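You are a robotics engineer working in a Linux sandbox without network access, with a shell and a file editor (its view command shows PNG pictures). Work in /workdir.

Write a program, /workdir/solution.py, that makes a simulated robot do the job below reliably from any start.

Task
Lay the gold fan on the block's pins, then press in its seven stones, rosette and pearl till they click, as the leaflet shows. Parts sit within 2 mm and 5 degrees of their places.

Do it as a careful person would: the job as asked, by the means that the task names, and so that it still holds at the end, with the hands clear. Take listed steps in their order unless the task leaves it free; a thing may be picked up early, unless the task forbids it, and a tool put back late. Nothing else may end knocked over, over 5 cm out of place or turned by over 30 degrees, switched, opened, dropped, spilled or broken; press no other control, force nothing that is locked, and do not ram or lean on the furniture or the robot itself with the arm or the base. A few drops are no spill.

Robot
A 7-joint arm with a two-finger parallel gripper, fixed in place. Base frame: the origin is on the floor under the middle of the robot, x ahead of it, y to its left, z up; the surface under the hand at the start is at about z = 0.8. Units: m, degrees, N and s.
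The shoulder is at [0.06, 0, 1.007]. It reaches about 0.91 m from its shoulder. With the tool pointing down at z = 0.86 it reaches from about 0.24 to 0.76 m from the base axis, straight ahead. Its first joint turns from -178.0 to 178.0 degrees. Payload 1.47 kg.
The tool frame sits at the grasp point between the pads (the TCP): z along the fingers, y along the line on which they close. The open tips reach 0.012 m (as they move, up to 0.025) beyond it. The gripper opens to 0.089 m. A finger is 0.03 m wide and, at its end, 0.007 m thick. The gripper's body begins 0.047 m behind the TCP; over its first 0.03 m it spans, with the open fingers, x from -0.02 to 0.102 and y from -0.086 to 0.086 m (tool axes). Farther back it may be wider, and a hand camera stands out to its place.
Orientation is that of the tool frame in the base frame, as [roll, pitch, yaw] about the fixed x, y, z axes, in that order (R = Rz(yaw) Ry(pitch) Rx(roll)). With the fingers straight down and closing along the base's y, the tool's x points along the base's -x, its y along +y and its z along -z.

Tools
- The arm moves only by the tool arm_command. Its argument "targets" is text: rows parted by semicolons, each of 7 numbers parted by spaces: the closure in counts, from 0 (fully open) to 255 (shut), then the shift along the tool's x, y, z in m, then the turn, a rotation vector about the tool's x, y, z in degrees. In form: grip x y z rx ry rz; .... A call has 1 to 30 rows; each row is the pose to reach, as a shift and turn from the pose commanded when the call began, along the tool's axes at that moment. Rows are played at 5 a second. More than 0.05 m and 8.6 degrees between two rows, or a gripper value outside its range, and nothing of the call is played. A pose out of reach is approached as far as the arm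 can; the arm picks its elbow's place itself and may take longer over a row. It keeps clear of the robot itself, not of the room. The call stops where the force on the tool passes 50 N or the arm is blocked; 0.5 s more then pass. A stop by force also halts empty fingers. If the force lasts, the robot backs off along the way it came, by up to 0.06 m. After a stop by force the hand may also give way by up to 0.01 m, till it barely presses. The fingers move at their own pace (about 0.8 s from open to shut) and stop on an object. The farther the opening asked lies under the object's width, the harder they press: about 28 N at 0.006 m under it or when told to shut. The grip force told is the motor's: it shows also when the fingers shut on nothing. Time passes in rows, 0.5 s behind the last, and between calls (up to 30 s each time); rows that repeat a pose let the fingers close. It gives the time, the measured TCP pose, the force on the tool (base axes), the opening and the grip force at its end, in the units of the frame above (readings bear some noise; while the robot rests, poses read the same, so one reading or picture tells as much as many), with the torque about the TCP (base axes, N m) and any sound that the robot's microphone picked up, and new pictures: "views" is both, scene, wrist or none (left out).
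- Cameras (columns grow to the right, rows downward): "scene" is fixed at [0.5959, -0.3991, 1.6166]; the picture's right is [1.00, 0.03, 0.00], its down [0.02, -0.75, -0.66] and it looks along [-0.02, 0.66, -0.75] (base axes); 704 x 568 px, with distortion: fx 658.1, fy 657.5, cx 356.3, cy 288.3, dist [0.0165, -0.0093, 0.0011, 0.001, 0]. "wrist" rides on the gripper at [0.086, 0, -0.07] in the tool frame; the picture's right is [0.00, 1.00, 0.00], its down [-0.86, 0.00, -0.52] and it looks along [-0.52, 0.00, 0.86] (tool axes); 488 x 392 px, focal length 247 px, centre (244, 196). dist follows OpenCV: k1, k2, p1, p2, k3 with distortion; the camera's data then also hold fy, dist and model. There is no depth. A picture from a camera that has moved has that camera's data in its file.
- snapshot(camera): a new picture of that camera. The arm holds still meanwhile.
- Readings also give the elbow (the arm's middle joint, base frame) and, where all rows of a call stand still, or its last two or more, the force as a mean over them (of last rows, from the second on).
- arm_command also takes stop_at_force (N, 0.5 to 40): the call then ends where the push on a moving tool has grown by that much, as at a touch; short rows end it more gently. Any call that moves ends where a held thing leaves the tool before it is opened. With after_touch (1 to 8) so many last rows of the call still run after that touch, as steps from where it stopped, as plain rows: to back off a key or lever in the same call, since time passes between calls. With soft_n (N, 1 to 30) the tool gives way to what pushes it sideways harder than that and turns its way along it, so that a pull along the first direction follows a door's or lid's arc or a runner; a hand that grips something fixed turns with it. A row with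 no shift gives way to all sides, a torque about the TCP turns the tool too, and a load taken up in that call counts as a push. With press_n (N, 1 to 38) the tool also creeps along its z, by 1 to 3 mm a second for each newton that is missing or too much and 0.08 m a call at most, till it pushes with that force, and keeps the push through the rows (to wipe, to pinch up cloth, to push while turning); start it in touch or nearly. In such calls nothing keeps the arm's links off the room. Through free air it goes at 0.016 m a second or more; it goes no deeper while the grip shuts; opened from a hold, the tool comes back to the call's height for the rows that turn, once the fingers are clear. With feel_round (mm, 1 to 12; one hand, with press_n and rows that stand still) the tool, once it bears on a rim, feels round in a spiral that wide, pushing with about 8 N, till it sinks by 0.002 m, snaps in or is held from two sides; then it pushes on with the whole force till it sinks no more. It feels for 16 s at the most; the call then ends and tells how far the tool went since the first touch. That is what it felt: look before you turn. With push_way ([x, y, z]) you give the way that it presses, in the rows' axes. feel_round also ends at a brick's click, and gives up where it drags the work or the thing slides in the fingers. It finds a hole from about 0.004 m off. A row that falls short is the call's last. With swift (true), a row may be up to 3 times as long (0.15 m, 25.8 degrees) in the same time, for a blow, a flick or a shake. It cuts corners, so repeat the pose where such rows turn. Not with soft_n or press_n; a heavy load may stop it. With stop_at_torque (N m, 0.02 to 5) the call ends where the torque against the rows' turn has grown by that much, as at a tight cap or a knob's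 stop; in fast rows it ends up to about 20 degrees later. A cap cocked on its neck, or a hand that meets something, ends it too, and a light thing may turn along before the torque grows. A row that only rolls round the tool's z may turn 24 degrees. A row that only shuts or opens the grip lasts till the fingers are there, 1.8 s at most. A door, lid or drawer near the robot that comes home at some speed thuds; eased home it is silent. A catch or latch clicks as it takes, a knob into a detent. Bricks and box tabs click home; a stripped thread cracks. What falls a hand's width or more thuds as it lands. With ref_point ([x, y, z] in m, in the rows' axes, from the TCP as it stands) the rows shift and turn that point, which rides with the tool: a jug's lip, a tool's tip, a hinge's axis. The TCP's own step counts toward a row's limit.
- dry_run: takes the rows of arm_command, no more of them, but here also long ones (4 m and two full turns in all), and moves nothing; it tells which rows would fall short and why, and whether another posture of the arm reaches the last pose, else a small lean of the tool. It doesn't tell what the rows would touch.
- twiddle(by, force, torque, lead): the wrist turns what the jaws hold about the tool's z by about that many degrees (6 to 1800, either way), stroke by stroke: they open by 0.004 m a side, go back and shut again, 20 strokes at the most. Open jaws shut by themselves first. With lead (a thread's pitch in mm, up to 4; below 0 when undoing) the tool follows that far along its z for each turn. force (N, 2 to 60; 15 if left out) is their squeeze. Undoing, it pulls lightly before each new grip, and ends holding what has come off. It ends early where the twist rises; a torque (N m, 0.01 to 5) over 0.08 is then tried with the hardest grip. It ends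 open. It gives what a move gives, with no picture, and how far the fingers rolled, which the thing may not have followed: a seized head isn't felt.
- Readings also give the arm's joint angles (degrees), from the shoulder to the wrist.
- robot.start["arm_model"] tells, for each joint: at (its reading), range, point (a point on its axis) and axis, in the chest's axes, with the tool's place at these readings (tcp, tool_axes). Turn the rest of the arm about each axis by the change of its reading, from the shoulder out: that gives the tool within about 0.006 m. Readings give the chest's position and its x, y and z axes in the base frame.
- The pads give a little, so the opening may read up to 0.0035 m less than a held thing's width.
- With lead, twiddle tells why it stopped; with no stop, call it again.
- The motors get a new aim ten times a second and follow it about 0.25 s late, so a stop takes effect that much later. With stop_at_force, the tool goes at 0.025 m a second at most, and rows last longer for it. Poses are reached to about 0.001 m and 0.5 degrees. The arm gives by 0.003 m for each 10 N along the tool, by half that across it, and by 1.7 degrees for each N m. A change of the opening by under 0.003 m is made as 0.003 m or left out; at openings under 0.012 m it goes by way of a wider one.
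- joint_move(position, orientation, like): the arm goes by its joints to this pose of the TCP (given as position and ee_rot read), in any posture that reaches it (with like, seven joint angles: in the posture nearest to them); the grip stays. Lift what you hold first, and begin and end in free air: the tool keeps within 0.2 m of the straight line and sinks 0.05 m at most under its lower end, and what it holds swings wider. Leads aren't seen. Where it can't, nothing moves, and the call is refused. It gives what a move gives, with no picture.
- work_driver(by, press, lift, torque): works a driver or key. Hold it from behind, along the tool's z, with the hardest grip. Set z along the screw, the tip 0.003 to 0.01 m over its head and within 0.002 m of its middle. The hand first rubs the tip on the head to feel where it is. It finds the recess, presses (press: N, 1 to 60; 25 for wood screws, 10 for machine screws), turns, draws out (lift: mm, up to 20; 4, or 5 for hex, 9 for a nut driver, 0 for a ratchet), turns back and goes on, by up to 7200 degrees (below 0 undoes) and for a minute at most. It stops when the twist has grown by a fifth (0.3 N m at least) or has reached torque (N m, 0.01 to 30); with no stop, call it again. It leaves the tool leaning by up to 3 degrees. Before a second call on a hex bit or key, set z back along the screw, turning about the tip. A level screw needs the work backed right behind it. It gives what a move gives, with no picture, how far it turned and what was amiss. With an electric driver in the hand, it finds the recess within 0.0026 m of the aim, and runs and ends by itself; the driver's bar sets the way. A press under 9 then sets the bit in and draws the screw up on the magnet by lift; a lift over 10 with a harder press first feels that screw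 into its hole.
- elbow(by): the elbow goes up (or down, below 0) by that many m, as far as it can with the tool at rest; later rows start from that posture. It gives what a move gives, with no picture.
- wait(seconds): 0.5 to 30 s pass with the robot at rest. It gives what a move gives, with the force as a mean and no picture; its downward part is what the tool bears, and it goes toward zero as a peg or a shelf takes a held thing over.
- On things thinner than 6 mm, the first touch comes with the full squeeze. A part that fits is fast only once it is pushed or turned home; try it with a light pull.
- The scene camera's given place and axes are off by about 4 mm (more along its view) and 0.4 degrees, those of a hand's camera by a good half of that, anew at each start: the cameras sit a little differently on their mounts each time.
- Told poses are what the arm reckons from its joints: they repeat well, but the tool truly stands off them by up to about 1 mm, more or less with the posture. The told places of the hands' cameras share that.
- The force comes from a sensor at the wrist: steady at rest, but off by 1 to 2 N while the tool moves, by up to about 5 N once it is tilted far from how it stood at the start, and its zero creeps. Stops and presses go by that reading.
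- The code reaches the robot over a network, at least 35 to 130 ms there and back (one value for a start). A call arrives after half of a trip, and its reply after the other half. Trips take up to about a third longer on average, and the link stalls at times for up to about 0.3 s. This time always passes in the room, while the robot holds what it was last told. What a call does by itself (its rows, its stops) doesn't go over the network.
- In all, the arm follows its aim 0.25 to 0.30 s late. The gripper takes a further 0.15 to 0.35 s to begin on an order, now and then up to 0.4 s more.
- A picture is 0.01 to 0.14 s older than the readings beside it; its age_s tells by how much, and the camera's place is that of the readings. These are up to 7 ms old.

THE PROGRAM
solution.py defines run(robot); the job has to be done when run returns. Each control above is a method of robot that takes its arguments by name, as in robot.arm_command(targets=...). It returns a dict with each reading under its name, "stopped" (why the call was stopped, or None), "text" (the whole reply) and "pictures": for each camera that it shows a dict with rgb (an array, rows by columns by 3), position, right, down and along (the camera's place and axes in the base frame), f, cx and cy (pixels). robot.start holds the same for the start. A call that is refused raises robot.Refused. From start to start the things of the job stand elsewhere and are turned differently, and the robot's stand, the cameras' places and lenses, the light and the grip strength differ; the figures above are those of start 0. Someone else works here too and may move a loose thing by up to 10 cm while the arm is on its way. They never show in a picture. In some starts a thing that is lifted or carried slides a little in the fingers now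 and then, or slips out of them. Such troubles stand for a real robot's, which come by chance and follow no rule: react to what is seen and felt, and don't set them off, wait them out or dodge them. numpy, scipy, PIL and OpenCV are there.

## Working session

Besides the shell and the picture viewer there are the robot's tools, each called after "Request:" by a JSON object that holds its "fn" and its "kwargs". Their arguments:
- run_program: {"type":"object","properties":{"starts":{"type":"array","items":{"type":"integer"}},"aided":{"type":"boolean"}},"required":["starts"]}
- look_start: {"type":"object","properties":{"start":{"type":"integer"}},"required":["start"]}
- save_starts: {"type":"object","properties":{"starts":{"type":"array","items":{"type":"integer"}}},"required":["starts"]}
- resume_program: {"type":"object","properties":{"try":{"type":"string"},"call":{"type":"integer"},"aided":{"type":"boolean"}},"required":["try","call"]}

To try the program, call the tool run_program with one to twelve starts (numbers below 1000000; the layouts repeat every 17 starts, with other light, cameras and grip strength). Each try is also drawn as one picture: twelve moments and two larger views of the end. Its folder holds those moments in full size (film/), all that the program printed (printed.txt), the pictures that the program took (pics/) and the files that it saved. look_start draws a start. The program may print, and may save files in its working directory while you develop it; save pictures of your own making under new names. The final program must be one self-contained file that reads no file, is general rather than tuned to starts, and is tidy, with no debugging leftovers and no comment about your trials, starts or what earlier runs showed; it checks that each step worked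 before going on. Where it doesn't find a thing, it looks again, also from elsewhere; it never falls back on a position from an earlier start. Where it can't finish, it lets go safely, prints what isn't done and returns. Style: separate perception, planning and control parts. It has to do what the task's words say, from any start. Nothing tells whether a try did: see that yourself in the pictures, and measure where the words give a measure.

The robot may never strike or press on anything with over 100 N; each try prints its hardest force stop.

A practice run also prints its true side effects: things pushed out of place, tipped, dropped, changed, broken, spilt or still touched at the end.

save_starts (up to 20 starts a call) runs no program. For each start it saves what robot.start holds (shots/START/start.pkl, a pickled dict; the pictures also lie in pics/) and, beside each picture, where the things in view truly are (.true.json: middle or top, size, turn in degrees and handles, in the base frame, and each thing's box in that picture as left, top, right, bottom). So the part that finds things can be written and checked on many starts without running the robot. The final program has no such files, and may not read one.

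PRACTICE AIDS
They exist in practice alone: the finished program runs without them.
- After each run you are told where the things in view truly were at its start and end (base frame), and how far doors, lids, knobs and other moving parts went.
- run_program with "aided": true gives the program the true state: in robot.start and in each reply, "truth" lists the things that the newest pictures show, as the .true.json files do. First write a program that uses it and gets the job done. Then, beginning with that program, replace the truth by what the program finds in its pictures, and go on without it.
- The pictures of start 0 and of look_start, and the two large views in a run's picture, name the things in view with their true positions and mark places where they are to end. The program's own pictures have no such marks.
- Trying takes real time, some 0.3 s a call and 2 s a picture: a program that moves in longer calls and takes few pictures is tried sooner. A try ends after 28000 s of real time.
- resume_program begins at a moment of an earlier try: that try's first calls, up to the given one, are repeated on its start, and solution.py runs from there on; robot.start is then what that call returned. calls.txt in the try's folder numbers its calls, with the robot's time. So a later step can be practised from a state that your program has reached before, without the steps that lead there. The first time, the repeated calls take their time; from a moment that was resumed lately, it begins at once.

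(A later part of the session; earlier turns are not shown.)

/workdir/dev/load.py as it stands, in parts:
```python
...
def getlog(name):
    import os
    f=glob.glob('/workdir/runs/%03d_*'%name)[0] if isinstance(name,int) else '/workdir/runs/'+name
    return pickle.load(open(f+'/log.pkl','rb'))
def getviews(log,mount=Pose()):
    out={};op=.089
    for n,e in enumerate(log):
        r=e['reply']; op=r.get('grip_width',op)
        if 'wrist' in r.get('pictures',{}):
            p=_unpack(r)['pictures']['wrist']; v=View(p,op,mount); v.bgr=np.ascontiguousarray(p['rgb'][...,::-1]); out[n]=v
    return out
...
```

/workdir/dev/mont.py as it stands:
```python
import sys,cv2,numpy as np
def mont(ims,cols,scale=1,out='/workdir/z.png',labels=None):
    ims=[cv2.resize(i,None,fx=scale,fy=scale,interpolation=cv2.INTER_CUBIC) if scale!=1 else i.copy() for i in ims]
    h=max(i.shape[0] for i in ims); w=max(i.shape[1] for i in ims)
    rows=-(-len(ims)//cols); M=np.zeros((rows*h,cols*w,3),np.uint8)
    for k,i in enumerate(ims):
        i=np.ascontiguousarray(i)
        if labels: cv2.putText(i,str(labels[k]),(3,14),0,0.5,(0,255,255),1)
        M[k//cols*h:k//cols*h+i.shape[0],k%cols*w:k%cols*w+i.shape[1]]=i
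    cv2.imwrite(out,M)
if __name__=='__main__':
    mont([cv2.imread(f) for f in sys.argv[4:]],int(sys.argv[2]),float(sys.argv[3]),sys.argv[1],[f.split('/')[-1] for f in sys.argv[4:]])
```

```bash
cd /workdir && cat src/5_job.py; cat dev/build.py dev/harness.py
```

```text
class Job:
    """The steps of the job, each checked before the next."""

    def __init__(self, robot):
        self.robot, self.arm = robot, Arm(robot)
        self.bench = None
        self.held = None        # a Part whose pose is in the tool's frame
        self.held_width = 0.0   # the opening when it was gripped
        self.last_seen = None   # where the part that is being worked on last was
        self.block_sides = itertools.cycle((0, 180, 60, 120))

    # --- Moving ---

    def go(self, goal):
        if goal is None:
            raise Trouble("there is no room for the hand")
        route = plan_route(Obstacles(self.bench), self.arm.pose, goal, self.arm.opening, self.held and self.held.body())
        if route is None:
            raise Trouble("there is no clear way")
        self.arm.follow(route, 0.02 if self.held else 0.045)
        if np.linalg.norm(self.arm.pose.position - goal.position) > 5 * MM:
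            raise Trouble("the arm fell short")

    def rise(self, height):
        self.arm.follow([self.arm.pose.shifted(UP * height)], 0.02)

    def look_at(self, point, heights, camera_heading, ahead):
        self.go(plan_look(self.bench, point, heights, camera_heading, ahead, self.arm.opening))
        return self.arm.look()

    # --- Getting to know the bench ---

    def find_block(self):
        """Roughly, from the first pictures or else from a sweep round the robot."""
        pictures, here = self.robot.start["pictures"], self.arm.pose.position
        views = [View(pictures["scene"]), View(pictures["wrist"], self.arm.opening)]
        self.arm.straighten_to(Pose((*here[:2], max(here[2], TABLE_Z + 0.3)), fingers_down(bearing(here) + 90)))
        for tool in [None, *sweep_poses(here)]:
            if tool:
                self.arm.follow([tool])
                views = [self.arm.look()]
            block = best_block(views)
            if block:
                return block
        raise Trouble("the block is nowhere to be seen")

    def survey(self):
        rough, views = self.find_block(), []
        for tool in survey_poses(facing_robot(rough)):
            self.arm.follow([tool])
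            views.append(self.arm.look())
        self.bench = bench = Bench(fit_block(views, best_block(views) or rough, (10, 10, 0, 0, 0, 3)).pose)
        bench.leaflet = find_leaflet(views, bench.frame)
        any(bench.note_fan(view) for view in views)
        self.calibrate()
        for view in views:
            view.camera = view.told @ self.arm.mount_error
        bench.leaflet, bench.mat = find_leaflet(views, bench.frame), find_mat(views, bench.frame)
        self.measure_block()
        for view in views:
            bench.note(view)
        dbg('leaflet', bench.leaflet and bench.frame.local(bench.leaflet.position) * 1000, 'mat', bench.mat and bench.frame.local(bench.mat.position) * 1000, [(p.kind.name[:3], round(float(p.trust), 1)) for p in bench.loose])

    def calibrate(self):
        """Find how the hand camera sits on its mount, by looking at the fan from three sides."""
        for _ in range(4):
            views, fits = [], []
            for side in (100, 0, -100):
                middle = self.seek(FAN).pose((0, 0.025, 0))
                view = self.look_at(middle, (0.17, 0.22), bearing(middle) + side, 0.06)
                if not self.bench.note_fan(view):
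                    self.bench.loose.remove(self.bench.fan)
                    continue
                views.append(view)
                fits.append(fit_fan([view], self.bench.fan.pose, (5, 5, 3, 1, 1, 3)))
            if len(views) == 3:
                mount_error, pose, disagreement = calibrate_mount(views, fits)
                dbg('mount', mount_error.position * 1000, disagreement * 1000, [round(f.support, 2) for f in fits], P(pose))
                if disagreement < 1 * MM and np.linalg.norm(mount_error.position) < 10 * MM:
                    self.arm.mount_error, self.bench.fan.pose = mount_error, pose
                    return
        raise Trouble("the looks at the fan disagree")

    def measure_block(self):
        bench = self.bench
        for side in itertools.islice(self.block_sides, 4):
            view = self.look_at(bench.block(BLOCK.mean(axis=0) * (1, 1, 0)), (0.17, 0.22), bench.frame.yaw + side, 0.07)
            fit = fit_block([view], best_block([view]) or bench.block, (5, 5, 0, 0, 0, 2),
                            bench.fan.solids() if bench.fan else [])
            dbg('block', P(fit.pose), fit.support, fit.count)
            if fit.support > 0.55:
                bench.block, bench.frame = pins_to_front(view, fit.pose), facing_robot(fit.pose)
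                return
        raise Trouble("the block's edges do not show")

    # --- Finding a part ---

    def seek(self, kind):
        """The likeliest loose part of a kind, after looking about if one is missing."""
        bench = self.bench
        for tool in search_poses(bench, self.last_seen):
            if not bench.lacks(kind):
                break
            self.go(tool)
            (bench.note_fan if kind is FAN else bench.note)(self.arm.look())
        part = bench.likeliest(kind, self.arm.pose.position)
        if not part:
            raise Trouble(f"no {kind.name} is to be seen")
        return part

    def approach(self, part, place):
        """Measure a part from two sides, stop over it and give the grasp."""
        kind, bench, arm = part.kind, self.bench, self.arm
        self.last_seen = part.pose.position
        grasp = plan_grasp(bench, part, place)
        camera_heading = grasp.tool.yaw if grasp else bearing(part.pose.position)
        arm.set_opening(grasp.opening if grasp else 2 * kind.radius)
        if kind is FAN:
            views = [self.look_at(part.pose((0, 0.025, 0)), (0.17, 0.22), camera_heading, 0.06)]
        else:
            views = [self.look_at(part.pose.position, (0.14, 0.18, 0.24), camera_heading, 0.015)]
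        shows = part in ([bench.note_fan(views[0])] if kind is FAN else bench.note(views[0]))
        for _ in range(4):
            fit = shows and measure(views, part, bench.level(part.grip_point))
            if not fit or min(fit.shares) < 0.3:
                bench.forget(part)
                raise Trouble(f"the {kind.name} is not where it was")
            dbg(kind.name, len(views), P(fit.pose), fit.support, fit.count, 'level', bench.level(fit.pose.position) * 1000)
            part.pose = fit.pose
            grasp = plan_grasp(bench, part, place, near=arm.pose)
            if not grasp:
                part.trust = 0.3
                raise Trouble(f"the {kind.name} cannot be gripped where it lies")
            if len(views) > 1 and Pose(axes=arm.pose.axes.T @ grasp.tool.axes).angle < 20:
                break
            self.go(grasp.tool.shifted(UP * 0.025))
            views[1:] = [arm.look()]
            bench.note(views[1])
            part.pose = fit.pose
        return grasp

    # --- Handling a part ---

    def grip(self, part, grasp):
        arm, kind = self.arm, part.kind
        dbg('grasp', P(grasp.tool), grasp.opening * 1000, grasp.direct, grasp.tool.local(part.grip_point) * 1000)
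        if abs(arm.opening - grasp.opening) > 1.5 * MM:
            arm.set_opening(grasp.opening)
        arm.nudge(grasp.tool.shifted(UP * 0.015))
        if arm.feel(-UP * 0.015, 5) and arm.pose.position[2] > grasp.tool.position[2] + 1.5 * MM:
            raise Trouble(f"the fingers met something over the {kind.name}")
        arm.set_opening(0)
        if abs(arm.opening - 2 * kind.radius) > 4 * MM:
            raise Trouble(f"the fingers closed to {arm.opening / MM:.0f} mm instead of on the {kind.name}")
        self.held, self.held_width = gripped(part, arm.look().tool), arm.opening
        self.bench.forget(part)
        self.rise(0.012)

    @property
    def slipped(self):
        return self.held and self.arm.opening < self.held.kind.radius

    def check_hold(self, view):
        """Bring the held part's pose up to date; it may have slid in the fingers."""
        if self.slipped:
            raise Trouble(f"the {self.held.kind.name} has slipped out")
        fit = measure_held(view, self.held, turned=abs(self.arm.opening - self.held_width) > 0.25 * MM)
        dbg('held', self.held.pose.position * 1000, '->', view.tool.local(fit.pose.position) * 1000, fit.pose.tilt, fit.support, fit.count)
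        if fit.support > 0.45:
            self.held.pose = view.tool.inverse() @ fit.pose

    def release(self):
        """Let the held part go, and give it with its pose in the base frame."""
        part, self.held = Part(self.held.kind, self.arm.pose @ self.held.pose, trust=2.0), None
        self.arm.set_opening(self.arm.opening + RELEASE_SPARE)
        return part

    def put_down(self):
        """Stand the held part on an open spot close by."""
        goal = plan_put_down(self.bench, self.held, self.arm.pose)
        dbg('spot', goal and P(goal), plan_stance(self.held)[0])
        self.go(goal and goal.shifted(UP * 0.008))
        self.arm.feel(-UP * 0.016, 3)
        part = self.release()
        part.pose = resting(part, self.bench.level(part.grip_point), direction=part.pose.yaw)
        self.bench.loose.append(part)
        self.rise(0.022)

    def fetch(self, kind, place):
        """End up holding a part of this kind in a way that suits the place."""
        for _ in range(4):
            part = self.seek(kind)
            grasp = self.approach(part, place)
            self.grip(part, grasp)
            if grasp.direct:
                return
            self.put_down()
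        raise Trouble(f"the {kind.name} could not be taken up well")

    def bring_over(self, place, height):
        """Hold the part over a place, and give the view from there."""
        for _ in range(2):
            planned = self.held.pose
            tool = plan_seat(Obstacles(self.bench), self.held.kind, place, planned)[1]
            self.go(tool and tool.shifted(UP * height))
            self.arm.nudge(tool.shifted(UP * height))
            view = self.arm.look()
            self.check_hold(view)
            if np.linalg.norm(self.held.pose.position - planned.position) < 3 * MM:
                break
        return view

    def lower(self, view, place, clear):
        """Line the held part up this far over the place and lower it; gives how high it stopped."""
        now = view.tool @ self.held.pose
        period = self.held.kind.period
        yaw = now.yaw + wrap(place.yaw - now.yaw, period) if period else now.yaw
        self.arm.nudge(Pose.flat(place.position + UP * clear, yaw) @ self.held.pose.inverse(), view.tool)
        self.arm.feel(-UP * (clear + 6 * MM), 6)
        if self.slipped:
            raise Trouble(f"the {self.held.kind.name} has slipped out")
        return self.arm.pose(self.held.pose.position)[2] - place.position[2]

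    def push_home(self, part):
        """Press on the top of a part with the shut fingers; tells whether it is home."""
        arm, snaps = self.arm, self.arm.snaps
        self.rise(0.016)
        arm.set_opening(0)
        top, tip = part.pose(UP * (part.kind.height + SNAP_TRAVEL)), UP * tip_reach(0)
        arm.nudge(Pose(top + UP * 4 * MM - arm.pose.axes @ tip, arm.pose.axes))
        arm.feel(-UP * 0.01, 4)
        high = arm.pose(tip)[2] - top[2]
        if not -2.5 * MM < high < 2 * MM:
            return False
        for force in (24, 34):
            arm.press(force)
            dbg('push', force, high * 1000, (arm.pose(tip)[2] - top[2]) * 1000, arm.snaps - snaps, arm.reading['wrist_force'])
            if arm.snaps > snaps:
                return True
        return high < -SNAP_TRAVEL / 2   # it was down already

    # --- The leaflet's steps ---

    def lay_fan(self):
        bench = self.bench
        self.fetch(FAN, bench.block)
        view = self.bring_over(bench.block, PIN_HEIGHT + 6 * MM)
        high = self.lower(view, bench.block, PIN_HEIGHT + 3 * MM)
        dbg('fan high', high * 1000)
        if high > 4 * MM:
            self.recover()
            self.measure_block()
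            raise Trouble("the fan does not go over the pins")
        bench.loose.append(self.release())
        self.rise(0.05)
        fit = fit_fan([self.arm.look()], bench.block, (2, 2, 2, 2, 2, 2), look="bright")
        off = bench.block.inverse() @ fit.pose
        dbg('fan off', P(off), fit.support, fit.count)
        if fit.support < 0.4 or np.linalg.norm(off.position) > 3 * MM or off.tilt > 2.5 or abs(off.yaw) > 2.5:
            raise Trouble("the fan does not lie flat on the pins")
        bench.forget(bench.fan)
        bench.seated.append(Part(FAN, Pose.flat((*fit.pose.position[:2], bench.block.position[2]), fit.pose.yaw)))

    def set_part(self, kind, spot):
        arm, bench = self.arm, self.bench
        self.fetch(kind, bench.fan.pose @ Pose(spot))
        view = self.bring_over(bench.fan.pose @ Pose(spot), 0.016)
        covers = [s for part in bench.seated[1:] for s in part.solids()] + [view.tool(s) for s in self.held.solids()]
        fit = fit_fan([view], bench.fan.pose, (1, 1, 0.2, 0, 0, 0.4), covers, look="bright")
        dbg('fan', (fit.pose.position - bench.fan.pose.position) * 1000, fit.pose.yaw - bench.fan.pose.yaw, fit.support, fit.count)
        place = (fit.pose if fit.support > 0.5 and fit.count > 60 else bench.fan.pose) @ Pose(spot)
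        place.position[2] = bench.block.position[2] + spot[2]
        snaps = arm.snaps
        high = self.lower(view, place, 9 * MM if kind is ROSETTE else 6.5 * MM) - SNAP_TRAVEL
        dbg('high', high * 1000, arm.reading['wrist_force'])
        if kind is not ROSETTE and arm.snaps == snaps and high < 4 * MM:
            arm.press(20)
            dbg('pressed', (arm.pose(self.held.pose.position) - place.position) * 1000, arm.snaps - snaps, arm.reading['wrist_force'], arm.reading['stopped'][:30] if arm.reading['stopped'] else None)
        if arm.snaps == snaps and high > 2.5 * MM:
            raise Trouble(f"the {kind.name} does not go into its place")
        part = self.release()
        part.pose = place
        if arm.snaps == snaps and not self.push_home(part):
            bench.loose.append(part)
            raise Trouble(f"the {kind.name} did not click")
        bench.seated.append(part)
        self.rise(0.02)

    # --- When things go wrong ---

    def recover(self):
        """Get the hand empty and clear."""
        if self.slipped:
            self.last_seen, self.held = self.arm.pose(self.held.pose.position), None
            self.last_seen[2] = TABLE_Z
        if self.held:
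            self.rise(0.012)
            self.put_down()
        elif self.arm.pose.position[2] < TABLE_Z + 0.09:
            self.arm.set_opening(self.arm.opening + RELEASE_SPARE)
            self.rise(0.03)

    def attempt(self, step):
        """Do a step, beginning it anew after a trouble; tells whether it is done."""
        for tries in range(10):
            try:
                if tries:
                    self.recover()
                step()
                return True
            except Trouble as trouble:
                print(f"Trouble: {trouble}.")
                dbg('trouble', trouble)
        return False

    def withdraw(self):
        """Set down whatever is still held, right where it is, and lift the hand clear."""
        if self.held and not self.slipped:
            any(self.arm.feel(-UP * 0.06, 3) for _ in range(4))
            self.release()
        self.rise(0.1)


def run(robot):
    job = Job(robot)
    steps = [("looking over the bench", job.survey), ("fan", job.lay_fan)]
    steps += [(kind.name, functools.partial(job.set_part, kind, spot)) for kind, spot in SETTINGS]
    while steps and job.attempt(steps[0][1]):
        steps.pop(0)
    job.attempt(job.withdraw)
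    if steps:
        print("Not done: " + ", ".join(name for name, _ in steps) + ".")
    else:
        print("Done: the fan lies on its pins and all nine parts are pressed home.")
"""build.py [final] | [job=file] [resume=run_folder:call]"""
import sys,glob
a=dict(x.split('=') if '=' in x else (x,1) for x in sys.argv[1:])
fs=sorted(glob.glob('/workdir/src/[1-9]_*.py'))
s=''.join(open(f).read() for f in fs)
if 'job' in a: s+=open(a['job']).read()
if 'final' in a:
    import re
    s=''.join(l for l in s.splitlines(True) if not re.match(r'\s*dbg\(',l))
    assert 'dbg' not in s
else:
    r=a.get('resume'); r=('/workdir/runs/%s/log.pkl'%r.split(':')[0],int(r.split(':')[1])) if r else None
    s+='\n_RESUME=%r\n'%(r,)+open('/workdir/dev/harness.py').read()
open('/workdir/solution.py','w').write(s); compile(s,'solution.py','exec'); print(len(s.splitlines()),'lines')


# ---- development harness (not part of the final program) ----
import pickle as _pk, time as _time, traceback as _tb
class _Rec:
    def __init__(s, robot, old=None, upto=0):
        s._r = robot; s.log = []; s.old = old; s.upto = upto
        s.start = _unpack(old[0]['reply']) if old else robot.start
        s.Refused = robot.Refused if robot is not None else KeyError
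        s.log.append(dict(name='start', kw={}, reply=_pack(s.start)))
    def __getattr__(s, name):
        def call(**kw):
            n = len(s.log)
            if s.old and n <= s.upto:
                if n >= len(s.old): raise SystemExit('log ended')
                e = s.old[n]
                if e['name'] != name: raise SystemExit('replay diverged at %d: %s vs %s' % (n, name, e['name']))
                s.log.append(e)
                if e.get('refused'): raise s.Refused(e['refused'])
                return _unpack(e['reply'])
            try: r = getattr(s._r, name)(**kw)
            except s.Refused as x:
                s.log.append(dict(name=name, kw=kw, refused=str(x), reply={})); raise
            s.log.append(dict(name=name, kw=kw, reply=_pack(r)))
            return r
        return call
def _pack(r):
    r = dict(r)
    r['pictures'] = {k: dict(p, rgb=cv2.imencode('.png', np.asarray(p['rgb']))[1]) for k, p in (r.get('pictures') or {}).items()}
    return r
def _unpack(r):
    r = dict(r)
    r['pictures'] = {k: dict(p, rgb=cv2.imdecode(p['rgb'], 1)) for k, p in r['pictures'].items()}
    return r
def P(p): return np.r_[p.position*1000, p.yaw, p.tilt]
def Q(p): return np.r_[p.position*1000, Rotation.from_matrix(p.axes).as_euler('xyz',degrees=True)]
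_run = run
_REC = None; _DBG = []; _LOUD = False
def dbg(*a):
    _DBG.append(' '.join(map(str,('[%d]' % (len(_REC.log) - 1 if _REC else -1), *[np.round(x, 2) if isinstance(x, (float, np.ndarray, np.floating)) else x for x in a]))))
    if _LOUD: print(_DBG[-1])
def run(robot):
    global _REC, _LOUD
    _LOUD = robot is None
    np.set_printoptions(suppress=True, linewidth=200, precision=2)
    old = _pk.load(open(_RESUME[0], 'rb')) if _RESUME else None
    _REC = _Rec(robot, old, _RESUME[1] if _RESUME else 0)
    try: _run(_REC)
    except Exception: _tb.print_exc(file=__import__('sys').stdout)
    finally:
        if robot is not None: _pk.dump(_REC.log, open('log.pkl', 'wb')); open('dbg.txt','w').write('\n'.join(_DBG)+'\n')
```

```bash
cd /workdir && sed -n 120,385p src/2_perception.py
```

```text
@dataclass
class Edges:
    """Points of a shape's outline, with the edge found for each in a view."""
    points: np.ndarray
    pixels: np.ndarray
    normals: np.ndarray
    sought: int

    def misfit(self, view, pose, camera=None):
        return ((view.project(pose(self.points), camera) - self.pixels) * self.normals).sum(axis=1)


@dataclass
class Fit:
    pose: Pose
    support: float   # the share of the visible outline that lies on an edge
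    count: int       # and how many points that is
    shares: list     # the support in each view
    edges: list


def outline(view, solids, pose, spacing=1.5):
    """Evenly spaced points (in the shape's frame) of its outline, their pixels and normals."""
    points, normals = [], []
    for solid in solids:
        pixels = view.project(pose(solid))
        ring = cv2.convexHull(pixels.astype(np.float32), returnPoints=False)[:, 0]
        ring = np.append(ring, ring[0])
        sides = np.diff(pixels[ring], axis=0)
        run = np.r_[0, np.cumsum(np.linalg.norm(sides, axis=1))]
        marks = np.arange(spacing / 2, run[-1], max(spacing, run[-1] / 600))
        side = np.searchsorted(run, marks) - 1
        share = ((marks - run[side]) / (run[side + 1] - run[side]))[:, None]
        points.append(solid[ring[side]] * (1 - share) + solid[ring[side + 1]] * share)
        normals.append(unit(sides[side][:, ::-1] * (1, -1)))
    points, normals = np.vstack(points), np.vstack(normals)
    pixels = view.project(pose(points))
    keep = np.ones(len(points), bool)
    if len(solids) > 1:
        body = view.silhouette([pose(solid) for solid in solids], scale=4)
        for beyond in (0.45, 2.5):
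            keep &= view.sample(body, (pixels + beyond * normals) * 4, order=0) == 0
    return points[keep], pixels[keep], normals[keep]


def find_edges(view, solids, pose, look, hidden, reach, lowest):
    """Search across the outline for where the shape's look ends.

    look is a hue or the name of a tone. Outline points under the height lowest are
    left out: the foot of a shiny wall mirrors the ground and has no clear edge.
    """
    points, pixels, normals = outline(view, solids, pose)
    keep = points[:, 2] >= lowest
    for beyond in (-2, 0, 2):
        keep &= view.sample(hidden, pixels + beyond * normals, order=0, outside=1) == 0
    points, pixels, normals = points[keep], pixels[keep], normals[keep]
    steps = np.arange(-reach - 0.75, reach + 0.76, 0.25)
    across = pixels[:, None] + steps[:, None] * normals[:, None]
    if isinstance(look, str):
        profile = view.sample(view.tone(look), across, order=3)
    else:
        colours = np.stack([view.sample(view.chroma[..., c], across, order=3) for c in (0, 1)], -1)
        own = hue_axis(look)
        strength = np.maximum((colours[:, :len(steps) // 2] @ own).max(axis=1, initial=0), 8)
        contrast = unit(strength[:, None] * own - colours[:, -4:].mean(axis=1))
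        profile = (colours * contrast[:, None]).sum(axis=2)
    fall = profile[:, :-4] - profile[:, 4:]
    peak = np.clip(fall.argmax(axis=1), 1, fall.shape[1] - 2)
    before, top, after = (fall[np.arange(len(peak)), peak + k] for k in (-1, 0, 1))
    offset = steps[peak + 2] + 0.125 * (before - after) / np.minimum(before - 2 * top + after, -1e-6)
    found = (top > 2.5) & (top >= before) & (top >= after)
    return Edges(points[found], (pixels + offset[:, None] * normals)[found], normals[found], len(points))


def fit_shape(views, solids, guess, look, freedom, reaches=(6, 4, 2.5, 2), behind=(), lowest=-1.0):
    """Move a shape from its guess until its outline lies on the views' edges.

    freedom says how far the guess may be off along (mm) and about (degrees) the
    shape's own axes; behind lists solids that may hide it.
    """
    scale = np.multiply(freedom, (MM, MM, MM, 1, 1, 1))
    masks = [view.hidden(behind) for view in views]
    change = np.zeros(6)
    for reach in reaches:
        edges = [find_edges(view, solids, guess.varied(change * scale), look, mask, reach, lowest)
                 for view, mask in zip(views, masks)]

        def misfit(trial):
            pose = guess.varied(trial * scale)
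            return np.concatenate([found.misfit(view, pose) for view, found in zip(views, edges)])

        for tolerance in (reach / 2, reach / 4, reach / 6, reach / 6):
            errors = misfit(change)
            slopes = np.stack([misfit(change + step) - errors for step in 0.01 * np.eye(6)], 1) / 0.01
            weighted = slopes / (1 + (errors[:, None] / tolerance) ** 2)
            change -= np.linalg.solve(weighted.T @ slopes + np.eye(6), weighted.T @ errors + change)
    pose = guess.varied(change * scale)
    counts = [int((np.abs(found.misfit(view, pose)) < 0.7).sum()) for view, found in zip(views, edges)]
    sought = [max(found.sought, 1) for found in edges]
    return Fit(pose, sum(counts) / sum(sought), sum(counts), list(np.divide(counts, sought)), edges)


def fit_fan(views, guess, freedom, behind=(), look="gold"):
    return fit_shape(views, FAN.solids, guess, look, freedom, (8, 5, 3, 2, 2), behind, lowest=3.4 * MM)


def fit_part(views, kind, guess, freedom):
    if kind is FAN:
        return fit_fan(views, guess, freedom)
    return fit_shape(views, kind.solids, guess, kind.hue, freedom, (7, 4, 3, 2))


def fit_block(views, guess, freedom, behind=()):
    return fit_shape(views, [BLOCK], guess, "dark", freedom, (12, 7, 4, 2, 2), behind, lowest=-0.8 * MM)


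def calibrate_mount(views, fits):
    """The hand camera's error on its mount, from views of the fan lying still.

    Also gives the fan's pose and the largest shift that any view needs to agree.
    """
    mount_scale = np.array([2 * MM] * 3 + [0.25] * 3)
    fan_scale = np.array([10 * MM, 10 * MM, 0.05 * MM, 0.05, 0.05, 5])
    arm_scale = np.array([0.3 * MM] * 3 + [0.05] * 3)
    middle = np.mean([fit.pose.position for fit in fits], axis=0)
    fan = Pose.flat((*middle[:2], TABLE_Z), fits[0].pose.yaw)
    if np.mean([fit.pose.tilt for fit in fits]) > 1:
        fan_scale[2:5] = 3 * MM, 3, 3

    def unpack(values):
        return (Pose().varied(values[:6] * mount_scale), fan.varied(values[6:12] * fan_scale),
                values[12:].reshape(-1, 6) * arm_scale)

    def misfit(values):
        mount, pose, slacks = unpack(values)
        return np.concatenate([fit.edges[0].misfit(view, pose.varied(slack), view.told @ mount)
                               for view, fit, slack in zip(views, fits, slacks)] + [0.3 * values])

    values = least_squares(misfit, np.zeros(12 + 6 * len(views))).x
    mount, pose, slacks = unpack(least_squares(misfit, values, loss="soft_l1", f_scale=0.3).x)
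    return mount, pose, float(np.linalg.norm(slacks[:, :3], axis=1).max())


# --- Finding things ------------------------------------------------------------

def overlap(first, second):
    """Intersection over union of two point sets' convex hulls."""
    first, second = (cv2.convexHull(np.float32(points)) for points in (first, second))
    shared = cv2.intersectConvexConvex(first, second)[0]
    return shared / max(cv2.contourArea(first) + cv2.contourArea(second) - shared, 1e-6)


def hull_centre(pixels):
    moments = cv2.moments(cv2.convexHull(np.float32(pixels)))
    return np.array([moments["m10"], moments["m01"]]) / max(moments["m00"], 1e-6)


def centred_on(view, solid, pixel, pose):
    """The pose, slid level until the solid's silhouette is centred on the pixel."""
    z = pose(solid)[:, 2].mean()
    pose = pose.shifted(view.on_level(pixel, z) - pose(solid).mean(axis=0))
    for _ in range(2):
        pose = pose.shifted(view.on_level(pixel, z) - view.on_level(hull_centre(view.project(pose(solid))), z))
    return pose


def spot_blocks(view):
    """(score, pose) of each brown patch that is shaped like the block; either end may be the front."""
    mask = cv2.morphologyEx(view.coloured(-32, (0.11, 0.9), 26), cv2.MORPH_OPEN, np.ones((3, 3), np.uint8))
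    found = []
    for patch in patches(mask, 400):
        ground = view.on_level(patch, TABLE_Z + BLOCK_HEIGHT / 2)
        _, (width, depth), angle = cv2.minAreaRect(np.float32(ground[:, :2] / MM))
        pose = Pose.flat((0, 0, TABLE_Z + BLOCK_HEIGHT), angle if width > depth else angle + 90)
        pose = centred_on(view, BLOCK, hull_centre(patch), pose)
        score = overlap(patch, view.project(pose(BLOCK)))
        if score > 0.72:
            found.append((score, pose))
    return found


def best_block(views):
    found = [(score, pose) for view in views for score, pose in spot_blocks(view)
             if 0.3 < np.linalg.norm(pose.position[:2]) < 0.85]
    return max(found, key=lambda pair: pair[0])[1] if found else None


def pins_to_front(view, block):
    """The block's pose, turned end for end if its pins show at the other side."""
    def roughness(pose):
        spots = [view.from_above(np.log(view.light + 8), pose.shifted(pose.axes @ (pin + UP * PIN_HEIGHT / 2)),
                                 (6 * MM, 6 * MM), 0.5 * MM) for pin in PINS]
        return min(spot.std() for spot in spots)

    return max((block, turned_round(block)), key=roughness)


def spot_fan(view, z, behind=()):
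    """(score, pose) of the best match of the fan's outline to the gold in a view."""
    step, half = 2 * MM, 50
    mask = view.gold() & (1 - view.hidden(behind))
    template = np.zeros((2 * half + 1,) * 2, np.float32)
    for solid in FAN.solids:
        cv2.fillConvexPoly(template, cv2.convexHull(np.round(solid[:, :2] / step + half).astype(np.int32)), 1)
    best = (0.0, None)
    for patch in patches(mask, 150):
        ground = view.on_level(patch, z + PLATE_TOP)
        if not 3000 < cv2.contourArea(np.float32(ground[:, :2] / MM)) < 14000:
            continue
        frame = Pose(ground.mean(axis=0))
        gold = view.from_above(mask, frame, (0.15, 0.15), step)
        for yaw in range(0, 360, 3):
            turned = cv2.warpAffine(template, cv2.getRotationMatrix2D((half, half), -yaw, 1), template.shape)
            shared = cv2.matchTemplate(gold, turned, cv2.TM_CCORR)
            _, most, _, place = cv2.minMaxLoc(shared)
            score = most / (gold.sum() + turned.sum() - most)
            if score > best[0]:
                shift = (np.array(place) + half - len(gold) // 2) * step
                best = (score, Pose.flat((*(frame.position[:2] + shift), z), yaw))
    return best


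def match_outline(views, frame, half_size, segments, yaws):
    """Where a bright flat shape lies on the frame's plane: (score, pose).

    segments are (start, end, weight) of its edges, which have the bright side on their left.
    """
    step, total, seen = 2 * MM, 0, 0
    for view in views:
        light = view.from_above(np.where(view.hidden(), np.nan, np.log(view.light + 8)),
                                frame, half_size, step, outside=np.nan)
        slope = np.stack(np.gradient(cv2.GaussianBlur(light, (7, 7), 1.2))[::-1], -1)
        slope /= np.maximum(np.linalg.norm(slope, axis=2, keepdims=True), 0.06)
        total, seen = total + np.nan_to_num(slope), seen + np.isfinite(slope)
    slope = np.float32(total / np.maximum(seen, 1))
    half = int(max(np.linalg.norm(end) for segment in segments for end in segment[:2]) / step) + 2
    best = (0.0, None)
    for yaw in yaws:
        kernel, length = np.zeros((2 * half + 1, 2 * half + 1, 2), np.float32), 0
        for start, end, weight in segments:
            count = int(np.linalg.norm(np.subtract(end, start)) / step)
            line = np.linspace(start, end, count) @ turn(0, 0, yaw)[:2, :2].T
            columns, rows = np.round(line / step).astype(int).T + half
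            np.add.at(kernel, (rows, columns), weight * unit(line[-1] - line[0])[::-1] * (-1, 1))
            length += count * (weight > 0)
        score = sum(cv2.filter2D(slope[..., c], -1, kernel[..., c], borderType=cv2.BORDER_CONSTANT)
                    for c in (0, 1)) / length
        _, most, _, place = cv2.minMaxLoc(score)
        if most > best[0]:
            shift = (np.array(place) - np.array(score.shape[::-1]) // 2) * step
            best = (most, frame @ Pose.flat((*shift, 0), yaw))
    return best


def find_leaflet(views, block):
    """The leaflet stands beside the block; its white foot is a straight edge on the table."""
    half, past = LEAFLET[:, 0].max(), 0.04
    foot = [((-half, 0), (half, 0), 1), ((-half - past, 0), (-half, 0), -1), ((half, 0), (half + past, 0), -1)]
    frame = block @ Pose(BLOCK.mean(axis=0) * (1, 1, 0) - UP * BLOCK_HEIGHT)
    score, pose = match_outline(views, frame, (0.7, 0.13), foot, np.arange(-20, 20.1, 0.5))
    return pose if score > 0.3 else None


def find_mat(views, block):
    corners = [(-0.13, -0.06), (0.13, -0.06), (0.13, 0.06), (-0.13, 0.06)]
    sides = [(corners[k - 1], corners[k], 1) for k in range(4)]
```

```bash
cd /workdir && ls runs | tail -15; grep -n -B12 -A12 trouble runs/024_start39*/dbg.txt; echo ------; grep -n -B10 -A14 trouble runs/024_start41*/dbg.txt; cat dev/job6.py; cat dev/load.py
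```

```text
023_start21
023_start30
023_start34
024_start35
024_start36
024_start37
024_start38
024_start39
024_start40
024_start41
024_start42
024_start43
024_start44
024_start45
024_start46
73-[213] grasp [634.88 228.33 829.72  24.13 180.  ] 44.0 True [ 0.    0.   21.72]
74-[222] held [ 0.51 -0.   26.26] -> [ 0.36 -0.12 26.1 ] 0.32 0.69 50
75-[222] fan [0.19 0.16 0.08] -0.39 0.84 157
76-[224] high 0.2 [-0.9, -0.6, 0.6]
77-[230] push 24 0.28 -0.71 1 [-1.2, -0.7, 1.1]
78-[234] pearl 1 [749.03 203.52 800.     0.     0.  ] 0.6 39 level 800.0
79-[236] pearl 2 [748.98 203.47 800.     0.     0.  ] 0.58 69 level 800.0
80-[236] grasp [750.61 202.94 831.56 -18.   172.  ] 19.0 False [-5.    0.   23.29]
81-[241] spot [714.17 189.38 834.88  18.   172.  ] 0.3
82-[248] pearl 1 [710.99 188.78 803.     0.     0.  ] 0.6 39 level 803.0
83-[250] pearl 2 [710.99 188.84 803.     0.     0.  ] 0.67 80 level 803.0
84-[250] grasp [710.99 188.84 833.09   0.   180.  ] 26.0 True [ 0.    0.   22.29]
85:[255] trouble there is no room for the hand
86-[256] spot [711.09 188.52 831.99  -0.2  180.  ] 0.01
87-[263] pearl 1 [711.79 188.25 803.     0.     0.  ] 0.69 45 level 803.0
88-[265] pearl 2 [711.71 188.29 803.     0.     0.  ] 0.74 89 level 803.0
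89-[265] grasp [711.71 188.29 833.09   0.   180.  ] 26.0 True [ 0.    0.   22.29]
90-[274] held [ 0.49 -0.   30.59] -> [ 0.33 -0.01 30.48] 0.09 0.79 22
91-[274] fan [0.33 0.04 0.15] -0.38 0.9 154
92-[276] high 0.42 [-0.9, -0.2, 0.5]
93-[277] pressed [-0.5   0.16  0.22] 1 [-1.4, -1.0, 0.2] stopped in row 13: the force o
------
1-[13] mount [ 0.55 -0.37  0.35] 0.33 [0.99, 0.98, 0.98] [ 245.43  385.6   800.   -147.34    0.06]
2-[15] block [455.53 370.25 820.   134.98   0.  ] 0.91 451
3-[15] leaflet [327.98  20.03 -20.  ] mat [250.12 -78.71 -17.  ] [('fan', 1.0), ('pur', 1.4), ('blu', 1.4), ('gre', 1.2), ('gre', 1.2), ('pea', 2.0), ('red', 1.6), ('pur', 1.5), ('blu', 1.2)]
4-[18] fan 1 [ 245.53  385.42  800.   -147.34    0.57] 0.98 257 level 800.0
5-[20] fan 2 [ 245.57  385.39  800.   -147.39    0.3 ] 0.96 460 level 800.0
6-[20] grasp [245.52 385.4  830.6   32.61 180.  ] 28.0 True [ 0.   0.  22.3]
7:[26] trouble the arm stopped in row 15: the held thing left the tool
8-[33] fan 1 [369.98 353.17 830.   -76.42   8.14] 0.89 219 level 820.0
9-[35] fan 2 [370.02 353.28 829.76 -76.39   7.92] 0.92 431 level 820.0
10-[35] grasp [375.48 350.47 861.29 -26.39 180.  ] 28.0 False [-5.   0.  23.3]
11-[40] spot [298.89 295.42 832.06 -26.6  172.  ] 0.19
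12-[48] fan 1 [297.85 296.38 800.   -75.45   0.35] 0.94 247 level 800.0
13-[50] fan 2 [297.92 296.33 800.   -75.42   0.09] 0.94 465 level 800.0
14-[50] grasp [297.93 296.33 830.6  104.58 180.  ] 28.0 True [ 0.   0.  22.3]
15-[58] held [-0.31  0.   29.94] -> [ 0.14  0.09 29.1 ] 0.54 0.93 196
16-[60] fan high 1.1
17-[63] fan off [-0.27  0.2   1.08  0.01  0.43] 0.96 199
18-[66] red stone 1 [619.66  36.16 803.     0.     0.  ] 0.8 68 level 803.0
19-[68] red stone 2 [619.64  36.14 803.     0.     0.  ] 0.83 130 level 803.0
20-[68] grasp [619.64  36.14 833.08   6.   180.  ] 31.0 True [ 0.    0.   22.28]
21-[77] held [-0.52 -0.   30.46] -> [ 0.75 -0.02 31.06] 0.13 0.89 34
22-[77] fan [-0.06 -0.47  0.07] -0.01 0.68 25
23-[79] high 3.34 [0.2, -0.5, 1.0]
24-[80] pressed [ 0.11 -0.09  4.55] 0 [0.5, -1.1, 2.5] stopped in row 11: the force o
25:[80] trouble the red stone does not go into its place
26-[81] spot [364.96 463.28 831.07  57.1  180.  ] 0.09
27-[88] red stone 1 [364.74 463.06 800.     0.     0.  ] 0.94 79 level 800.0
28-[90] red stone 2 [364.79 463.16 800.     0.     0.  ] 0.87 135 level 800.0
29-[90] grasp [364.79 463.16 830.08  54.   180.  ] 31.0 True [ 0.    0.   22.28]
30-[98] held [ 0.    0.   29.68] -> [-0.41  0.14 29.26] 0.29 0.8 33
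31-[98] fan [-0.59 -0.66  0.1 ] -0.01 0.82 32
32-[100] high 0.64 [-0.2, -0.5, 0.5]
33-[101] pressed [-0.68 -0.48  0.64] 1 [-0.1, -0.4, 0.9] stopped in row 10: the force o
34-[106] purple stone 1 [703.66  27.42 800.     0.     0.  ] 0.84 64 level 800.0
35-[108] purple stone 2 [703.56  27.42 800.     0.     0.  ] 0.82 116 level 800.0
36-[108] grasp [698.99  29.45 830.1  -24.   180.  ] 29.0 True [ 5.   0.  22.3]
37-[117] held [ 4.6   0.   30.34] -> [ 4.55  0.01 30.08] 0.24 0.63 24
38-[117] fan [ 0.1  -0.04  0.16] 0.16 0.93 174
39-[119] high 0.36 [-0.2, -0.8, 0.8]

def run(robot):
    import random, pickle
    job = Job(robot); arm = job.arm
    job.survey(); job.attempt(job.lay_fan); bench = job.bench
    rnd = random.Random(int(arm.pose.position[0]*1e6)); out=[]
    used=[]
    for kind, spot in SETTINGS:
        try:
            place = bench.fan.pose @ Pose(spot)
            job.fetch(kind, place)
            tool = plan_seat(Obstacles(bench), kind, place, job.held.pose)[1].shifted(UP*.016)
            load = np.vstack(job.held.solids())[::5]
            route = plan_route(Obstacles(bench), arm.pose, tool, arm.opening, load)
            rows,last=[],arm.pose
            for c in route: rows+=between(last,c,.025)+[c]; last=c
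            k=rnd.randrange(3,len(rows)-1)
            if k>20: arm.play(rows[:k-20]); rows=rows[k-20:]; k=20
            st=arm.pose.inverse(); txt=[]
            op=int(255*(1-(arm.opening+.012)/FULL_OPENING))
            for i,p in enumerate(rows[:k+3]):
                step=st@p; txt.append(' '.join([str(255 if i<k else op)]+['%.5f'%x for x in (*step.position,*Rotation.from_matrix(step.axes).as_rotvec(degrees=True))]))
            arm.reading=robot.arm_command(targets='; '.join(txt)); arm.closure=op
            at=arm.pose(job.held.pose.position); job.held=None
            job.rise(.03); robot.wait(seconds=2)
            job.go(plan_look(bench, np.r_[at[:2],.8], (.24,.2,.17), bearing(at)+60, .05, arm.opening))
            r=robot.snapshot(camera='wrist')
            T=[t for t in r['truth'] if t['name']==kind.name] if isinstance(r['truth'],list) else [t for t in r['truth']['things'] if t['name']==kind.name]
            t=min(T,key=lambda t:np.linalg.norm(np.array(t['centre'])[:2]-at[:2]))
            c=np.array(t['centre'])
            print(kind.name,k,len(rows),'at',np.round(at*1000),'->',t['centre'],'tilt',t['tilt'],'z',t['foot_top_z'],'on block',round(inset(bench.block.local(c),BLOCK)*1000))
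            foot=np.r_[c[:2],t['foot_top_z'][0]]
            bench.loose.append(Part(FAN if 0 else Kind('x',0,(0,0),kind.solids,kind.radius+.002,kind.height+.003,0),Pose(foot),2.0))
            h=bearing(c)+rnd.uniform(-60,60)
            n=[]
            job.look_at(foot,(.14,.18),h,.015); n.append(len(robot.log)-1)
            job.go(holding_pose(kind,foot,h,0).shifted(UP*.027)); arm.look(); n.append(len(robot.log)-1)
            out.append((kind.name,t,n))
            bench.note=lambda v,note=Bench.note,o=out: (lambda s:(setattr(bench,'loose',[p for p in bench.loose if p.kind.name=='x' or all(np.linalg.norm(p.pose.position[:2]-np.array(q[1]['centre'])[:2])>.015 for q in o)]),s)[1])(note(bench,v))
        except Exception as e:
            print('skip',kind.name,repr(e)); job.recover()
    pickle.dump((out,arm.mount_error.position,arm.mount_error.axes,bench.fan.pose.position,bench.fan.pose.axes),open('drops.pkl','wb'))
import glob,pickle,json,sys,numpy as np,cv2
sys.path.insert(0,'/workdir/dev')
from mont import mont
np.set_printoptions(suppress=True,linewidth=200,precision=2)
exec(''.join(open(f).read() for f in sorted(glob.glob('/workdir/src/[1-9]_*.py'))))
_RESUME=None
exec(open('/workdir/dev/harness.py').read())
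def getlog(name):
    import os
    f=glob.glob('/workdir/runs/%03d_*'%name)[0] if isinstance(name,int) else '/workdir/runs/'+name
    return pickle.load(open(f+'/log.pkl','rb'))
def getviews(log,mount=Pose()):
    out={};op=.089
    for n,e in enumerate(log):
        r=e['reply']; op=r.get('grip_width',op)
        if 'wrist' in r.get('pictures',{}):
            p=_unpack(r)['pictures']['wrist']; v=View(p,op,mount); v.bgr=np.ascontiguousarray(p['rgb'][...,::-1]); out[n]=v
    return out
def P(p): return np.r_[p.position*1000, p.yaw, p.tilt]
def crop(v,pt,half=40,scale=4,over=()):
    c=v.project(np.array(pt)); M=np.array([[scale,0,half*scale-c[0]*scale+ (scale-1)/2],[0,scale,half*scale-c[1]*scale+(scale-1)/2]])
    im=cv2.warpAffine(v.bgr,M,(2*half*scale,2*half*scale),flags=cv2.INTER_CUBIC)
    for px,col in over:
        for q in px:
            x,y=(q-c)*scale+half*scale-.5
            if 0<=x<im.shape[1]-1 and 0<=y<im.shape[0]-1: im[int(round(y)),int(round(x))]=col
    return im
```

```bash
cd /workdir && grep -h "fan high\|fan off" runs/024_*/dbg.txt | paste - -; echo; grep -h "\] high" runs/024_*/dbg.txt | awk '{print $3}' | sort -n | tr '\n' ' '; echo; for r in runs/024_*; do echo $r $(grep -A0 "\] fan \[" $r/dbg.txt | head -1); done; cat runs/024_start41/printed.txt
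```

```text
[30] fan high 0.26	[33] fan off [0.29 0.57 0.96 0.03 0.36] 0.97 209
[30] fan high 0.39	[33] fan off [ 0.31  0.42  0.31 -0.12  0.08] 0.96 202
[32] fan high 0.53	[35] fan off [ 0.6  -0.23  0.86  0.03  0.17] 0.99 208
[44] fan high 0.61	[47] fan off [ 0.19 -0.41  0.68  0.02  0.25] 0.98 198
[32] fan high 0.35	[35] fan off [-0.29  0.04 -0.02  0.16  0.13] 0.95 204
[32] fan high 0.42	[35] fan off [ 0.46 -0.08  0.81 -0.04  0.03] 0.98 226
[60] fan high 1.1	[63] fan off [-0.27  0.2   1.08  0.01  0.43] 0.96 199
[30] fan high 0.66	[33] fan off [-0.22 -0.22  1.25  0.15  0.16] 0.98 202
[31] fan high 0.78	[34] fan off [ 0.26 -0.39  0.75  0.02  0.19] 0.99 210
[30] fan high 0.84	[33] fan off [ 0.27  0.05  0.54 -0.01  0.25] 0.95 190
[31] fan high 0.74	[34] fan off [ 0.1  -0.14  1.07  0.17  0.1 ] 0.96 201
[30] fan high 0.26	[33] fan off [-0.42  0.24  0.48 -0.08  0.39] 0.98 207

-0.38 -0.37 -0.25 -0.14 -0.13 -0.09 -0.09 -0.07 -0.07 -0.07 -0.06 -0.06 -0.04 -0.04 -0.04 -0.02 0.0 0.0 0.01 0.02 0.03 0.03 0.03 0.04 0.04 0.08 0.1 0.1 0.1 0.11 0.12 0.13 0.14 0.14 0.15 0.15 0.15 0.16 0.17 0.18 0.18 0.19 0.19 0.2 0.2 0.2 0.2 0.2 0.21 0.22 0.23 0.24 0.24 0.24 0.24 0.25 0.25 0.26 0.27 0.28 0.28 0.3 0.3 0.3 0.31 0.31 0.31 0.32 0.32 0.32 0.32 0.34 0.34 0.34 0.35 0.35 0.36 0.37 0.39 0.4 0.4 0.41 0.42 0.42 0.42 0.42 0.43 0.44 0.46 0.49 0.54 0.55 0.57 0.58 0.59 0.61 0.62 0.64 0.64 0.67 0.7 0.74 0.8 0.84 1.32 1.36 1.98 2.07 3.34 
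runs/024_start35 [48] fan [-0.62 -0.46 0.09] -0.03 0.65 28
runs/024_start36 [48] fan [-0.13 -0.41 0.11] -0.05 0.86 49
runs/024_start37 [50] fan [-0.63 0.28 0.08] 0.03 0.64 27
runs/024_start38 [60] fan [0.21 0.1 0.08] -0.09 0.92 54
runs/024_start39 [63] fan [-0.09 -0.11 0.08] 0.0 0.78 35
runs/024_start40 [49] fan [-0.71 0.09 0.1 ] -0.0 0.82 40
runs/024_start41 [77] fan [-0.06 -0.47 0.07] -0.01 0.68 25
runs/024_start42 [54] fan [-0.21 -0.48 0.08] 0.04 0.79 34
runs/024_start43 [48] fan [-1.03 -0.48 0.12] 0.02 0.8 45
runs/024_start44 [47] fan [-0.16 -0.33 0.07] 0.02 0.69 29
runs/024_start45 [49] fan [-0.36 -0.35 0.09] 0.04 0.8 47
runs/024_start46 [47] fan [-0.21 -0.33 0.07] -0.01 0.82 33
Trouble: the arm stopped in row 15: the held thing left the tool.
Trouble: the red stone does not go into its place.
Done: the fan lies on its pins and all nine parts are pressed home.
```

View /workdir/runs/024_start41/film.png

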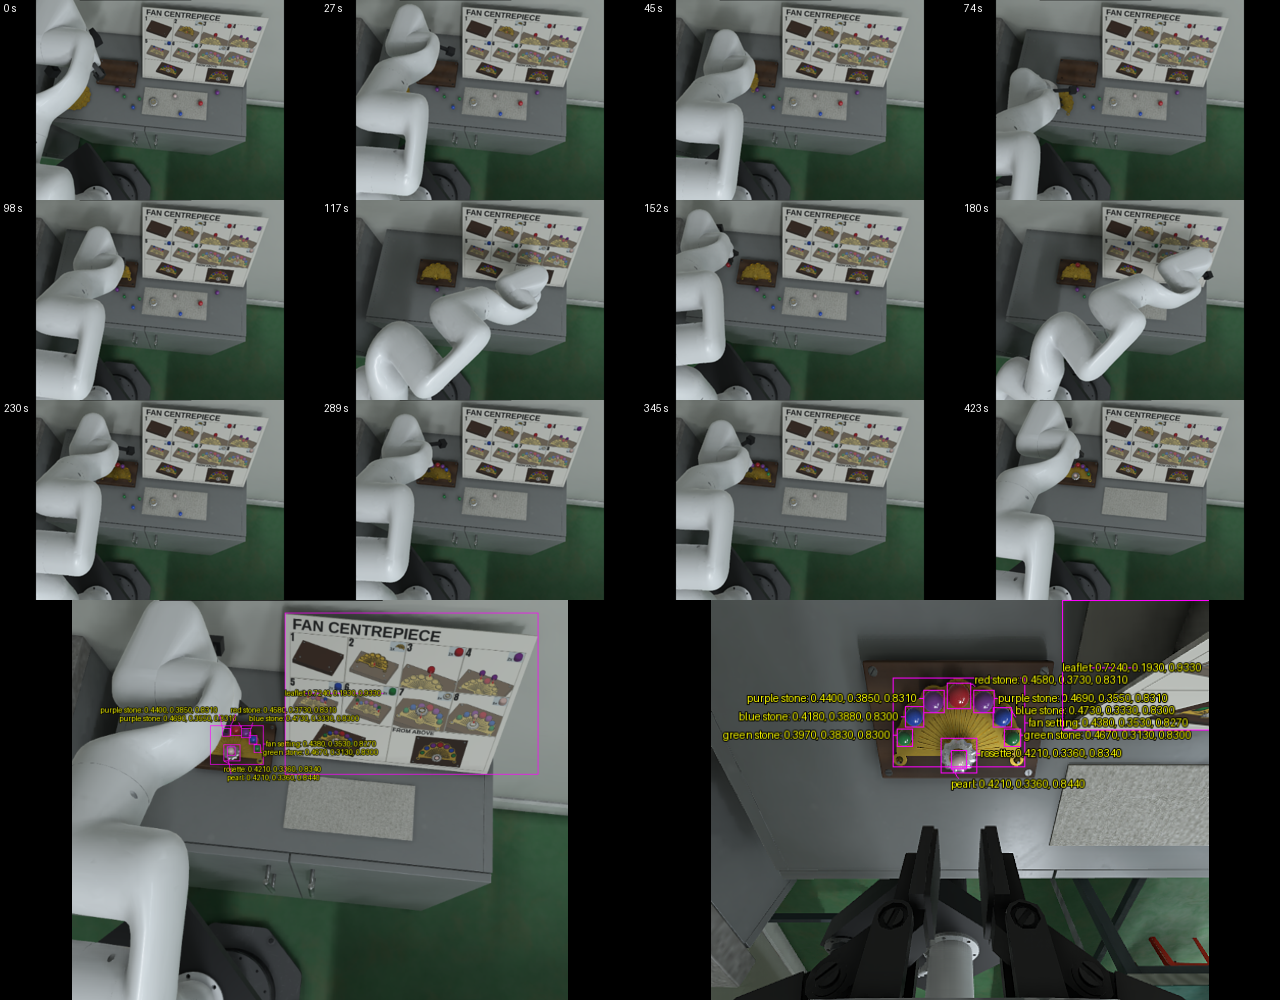

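```bash
cd /workdir && for r in runs/02[234]_*; do awk -v r=$r '{a[NR]=$0} /\] high/ && $3>1.0 {print r; for(i=NR-4;i<=NR;i++) print "   " a[i]; getline; print "   " $0}' $r/dbg.txt; done; sed -n 78,95p runs/024_start39/dbg.txt; cat runs/024_start41/*.txt | head -0; ls runs/024_start41
```

```text
runs/024_start35
   [38] red stone 2 [745.64  56.45 800.     0.     0.  ] 0.99 157 level 800.0
   [38] grasp [745.64  56.45 830.08   6.   180.  ] 31.0 True [ 0.    0.   22.28]
   [48] held [ 0.31  0.   30.59] -> [-0.48  0.19 30.13] 0.25 0.77 33
   [48] fan [-0.62 -0.46  0.09] -0.03 0.65 28
   [50] high 2.07 [-0.3, -0.9, 0.1]
   [51] pressed [-0.45 -0.75  0.37] 1 [0.1, -0.9, 0.7] stopped in row 15: the force o
runs/024_start37
   [78] purple stone 2 [576.28 268.56 803.     0.     0.  ] 0.86 124 level 803.0
   [78] grasp [571.95 266.06 833.1   30.   180.  ] 29.0 True [ 5.   0.  22.3]
   [87] held [ 5.2  -0.   30.12] -> [ 6.19 -0.08 30.17] 0.08 0.7 26
   [87] fan [-0.71  0.26  0.14] 0.12 0.95 173
   [89] high 1.32 [0.0, -0.5, 0.6]
   [90] pressed [ 1.   -0.13  1.35] 1 [1.2, -0.6, 0.9] stopped in row 14: the force o
runs/024_start38
   [125] blue stone 2 [315.85 410.55 800.     0.     0.  ] 0.91 113 level 800.0
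   [125] grasp [313.35 406.22 830.1   60.   180.  ] 27.0 True [ 5.  -0.  22.3]
   [133] held [ 5.38 -0.   30.39] -> [ 6.4  -0.11 30.52] 0.07 0.6 18
   [133] fan [0.95 0.47 0.26] -0.11 0.94 193
   [135] high 1.36 [-0.1, -0.7, 0.3]
   [136] pressed [ 0.03 -0.2   0.7 ] 1 [-0.3, -0.6, 0.8] stopped in row 14: the force o
runs/024_start41
   [68] red stone 2 [619.64  36.14 803.     0.     0.  ] 0.83 130 level 803.0
   [68] grasp [619.64  36.14 833.08   6.   180.  ] 31.0 True [ 0.    0.   22.28]
   [77] held [-0.52 -0.   30.46] -> [ 0.75 -0.02 31.06] 0.13 0.89 34
   [77] fan [-0.06 -0.47  0.07] -0.01 0.68 25
   [79] high 3.34 [0.2, -0.5, 1.0]
   [80] pressed [ 0.11 -0.09  4.55] 0 [0.5, -1.1, 2.5] stopped in row 11: the force o
runs/024_start43
   [39] red stone 2 [282.58 274.05 800.     0.     0.  ] 0.73 116 level 800.0
   [39] grasp [282.58 274.05 830.08  48.   180.  ] 31.0 True [ 0.    0.   22.28]
   [48] held [ 0.1   0.   30.38] -> [ 0.07 -0.04 29.92] 0.27 0.8 35
   [48] fan [-1.03 -0.48  0.12] 0.02 0.8 45
   [50] high 1.98 [-0.3, -0.2, 1.6]
   [51] pressed [0.35 0.32 0.68] 1 [-0.5, -0.6, 1.4] stopped in row 13: the force o
[234] pearl 1 [749.03 203.52 800.     0.     0.  ] 0.6 39 level 800.0
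[236] pearl 2 [748.98 203.47 800.     0.     0.  ] 0.58 69 level 800.0
[236] grasp [750.61 202.94 831.56 -18.   172.  ] 19.0 False [-5.    0.   23.29]
[241] spot [714.17 189.38 834.88  18.   172.  ] 0.3
[248] pearl 1 [710.99 188.78 803.     0.     0.  ] 0.6 39 level 803.0
[250] pearl 2 [710.99 188.84 803.     0.     0.  ] 0.67 80 level 803.0
[250] grasp [710.99 188.84 833.09   0.   180.  ] 26.0 True [ 0.    0.   22.29]
[255] trouble there is no room for the hand
[256] spot [711.09 188.52 831.99  -0.2  180.  ] 0.01
[263] pearl 1 [711.79 188.25 803.     0.     0.  ] 0.69 45 level 803.0
[265] pearl 2 [711.71 188.29 803.     0.     0.  ] 0.74 89 level 803.0
[265] grasp [711.71 188.29 833.09   0.   180.  ] 26.0 True [ 0.    0.   22.29]
[274] held [ 0.49 -0.   30.59] -> [ 0.33 -0.01 30.48] 0.09 0.79 22
[274] fan [0.33 0.04 0.15] -0.38 0.9 154
[276] high 0.42 [-0.9, -0.2, 0.5]
[277] pressed [-0.5   0.16  0.22] 1 [-1.4, -1.0, 0.2] stopped in row 13: the force o
calls.txt
dbg.txt
film
film.png
log.pkl
pics
printed.txt
solution.py
```

```bash
cd /workdir && cat > /tmp/a.py <<'E'
import sys; sys.path.insert(0,'/workdir/dev')
exec(open('/workdir/dev/load.py').read())
ims=[]
for name,ns in (('024_start41',(77,98,117)),('024_start35',(48,)),('024_start43',(48,)),('024_start37',(87,))):
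    V=getviews(getlog(name))
    for n in ns: ims.append(V[n].bgr)
cv2.imwrite('/workdir/z.png',np.vstack([np.hstack(ims[:3]),np.hstack(ims[3:])]))
E
python3 /tmp/a.py
```

```text
(no output)
```

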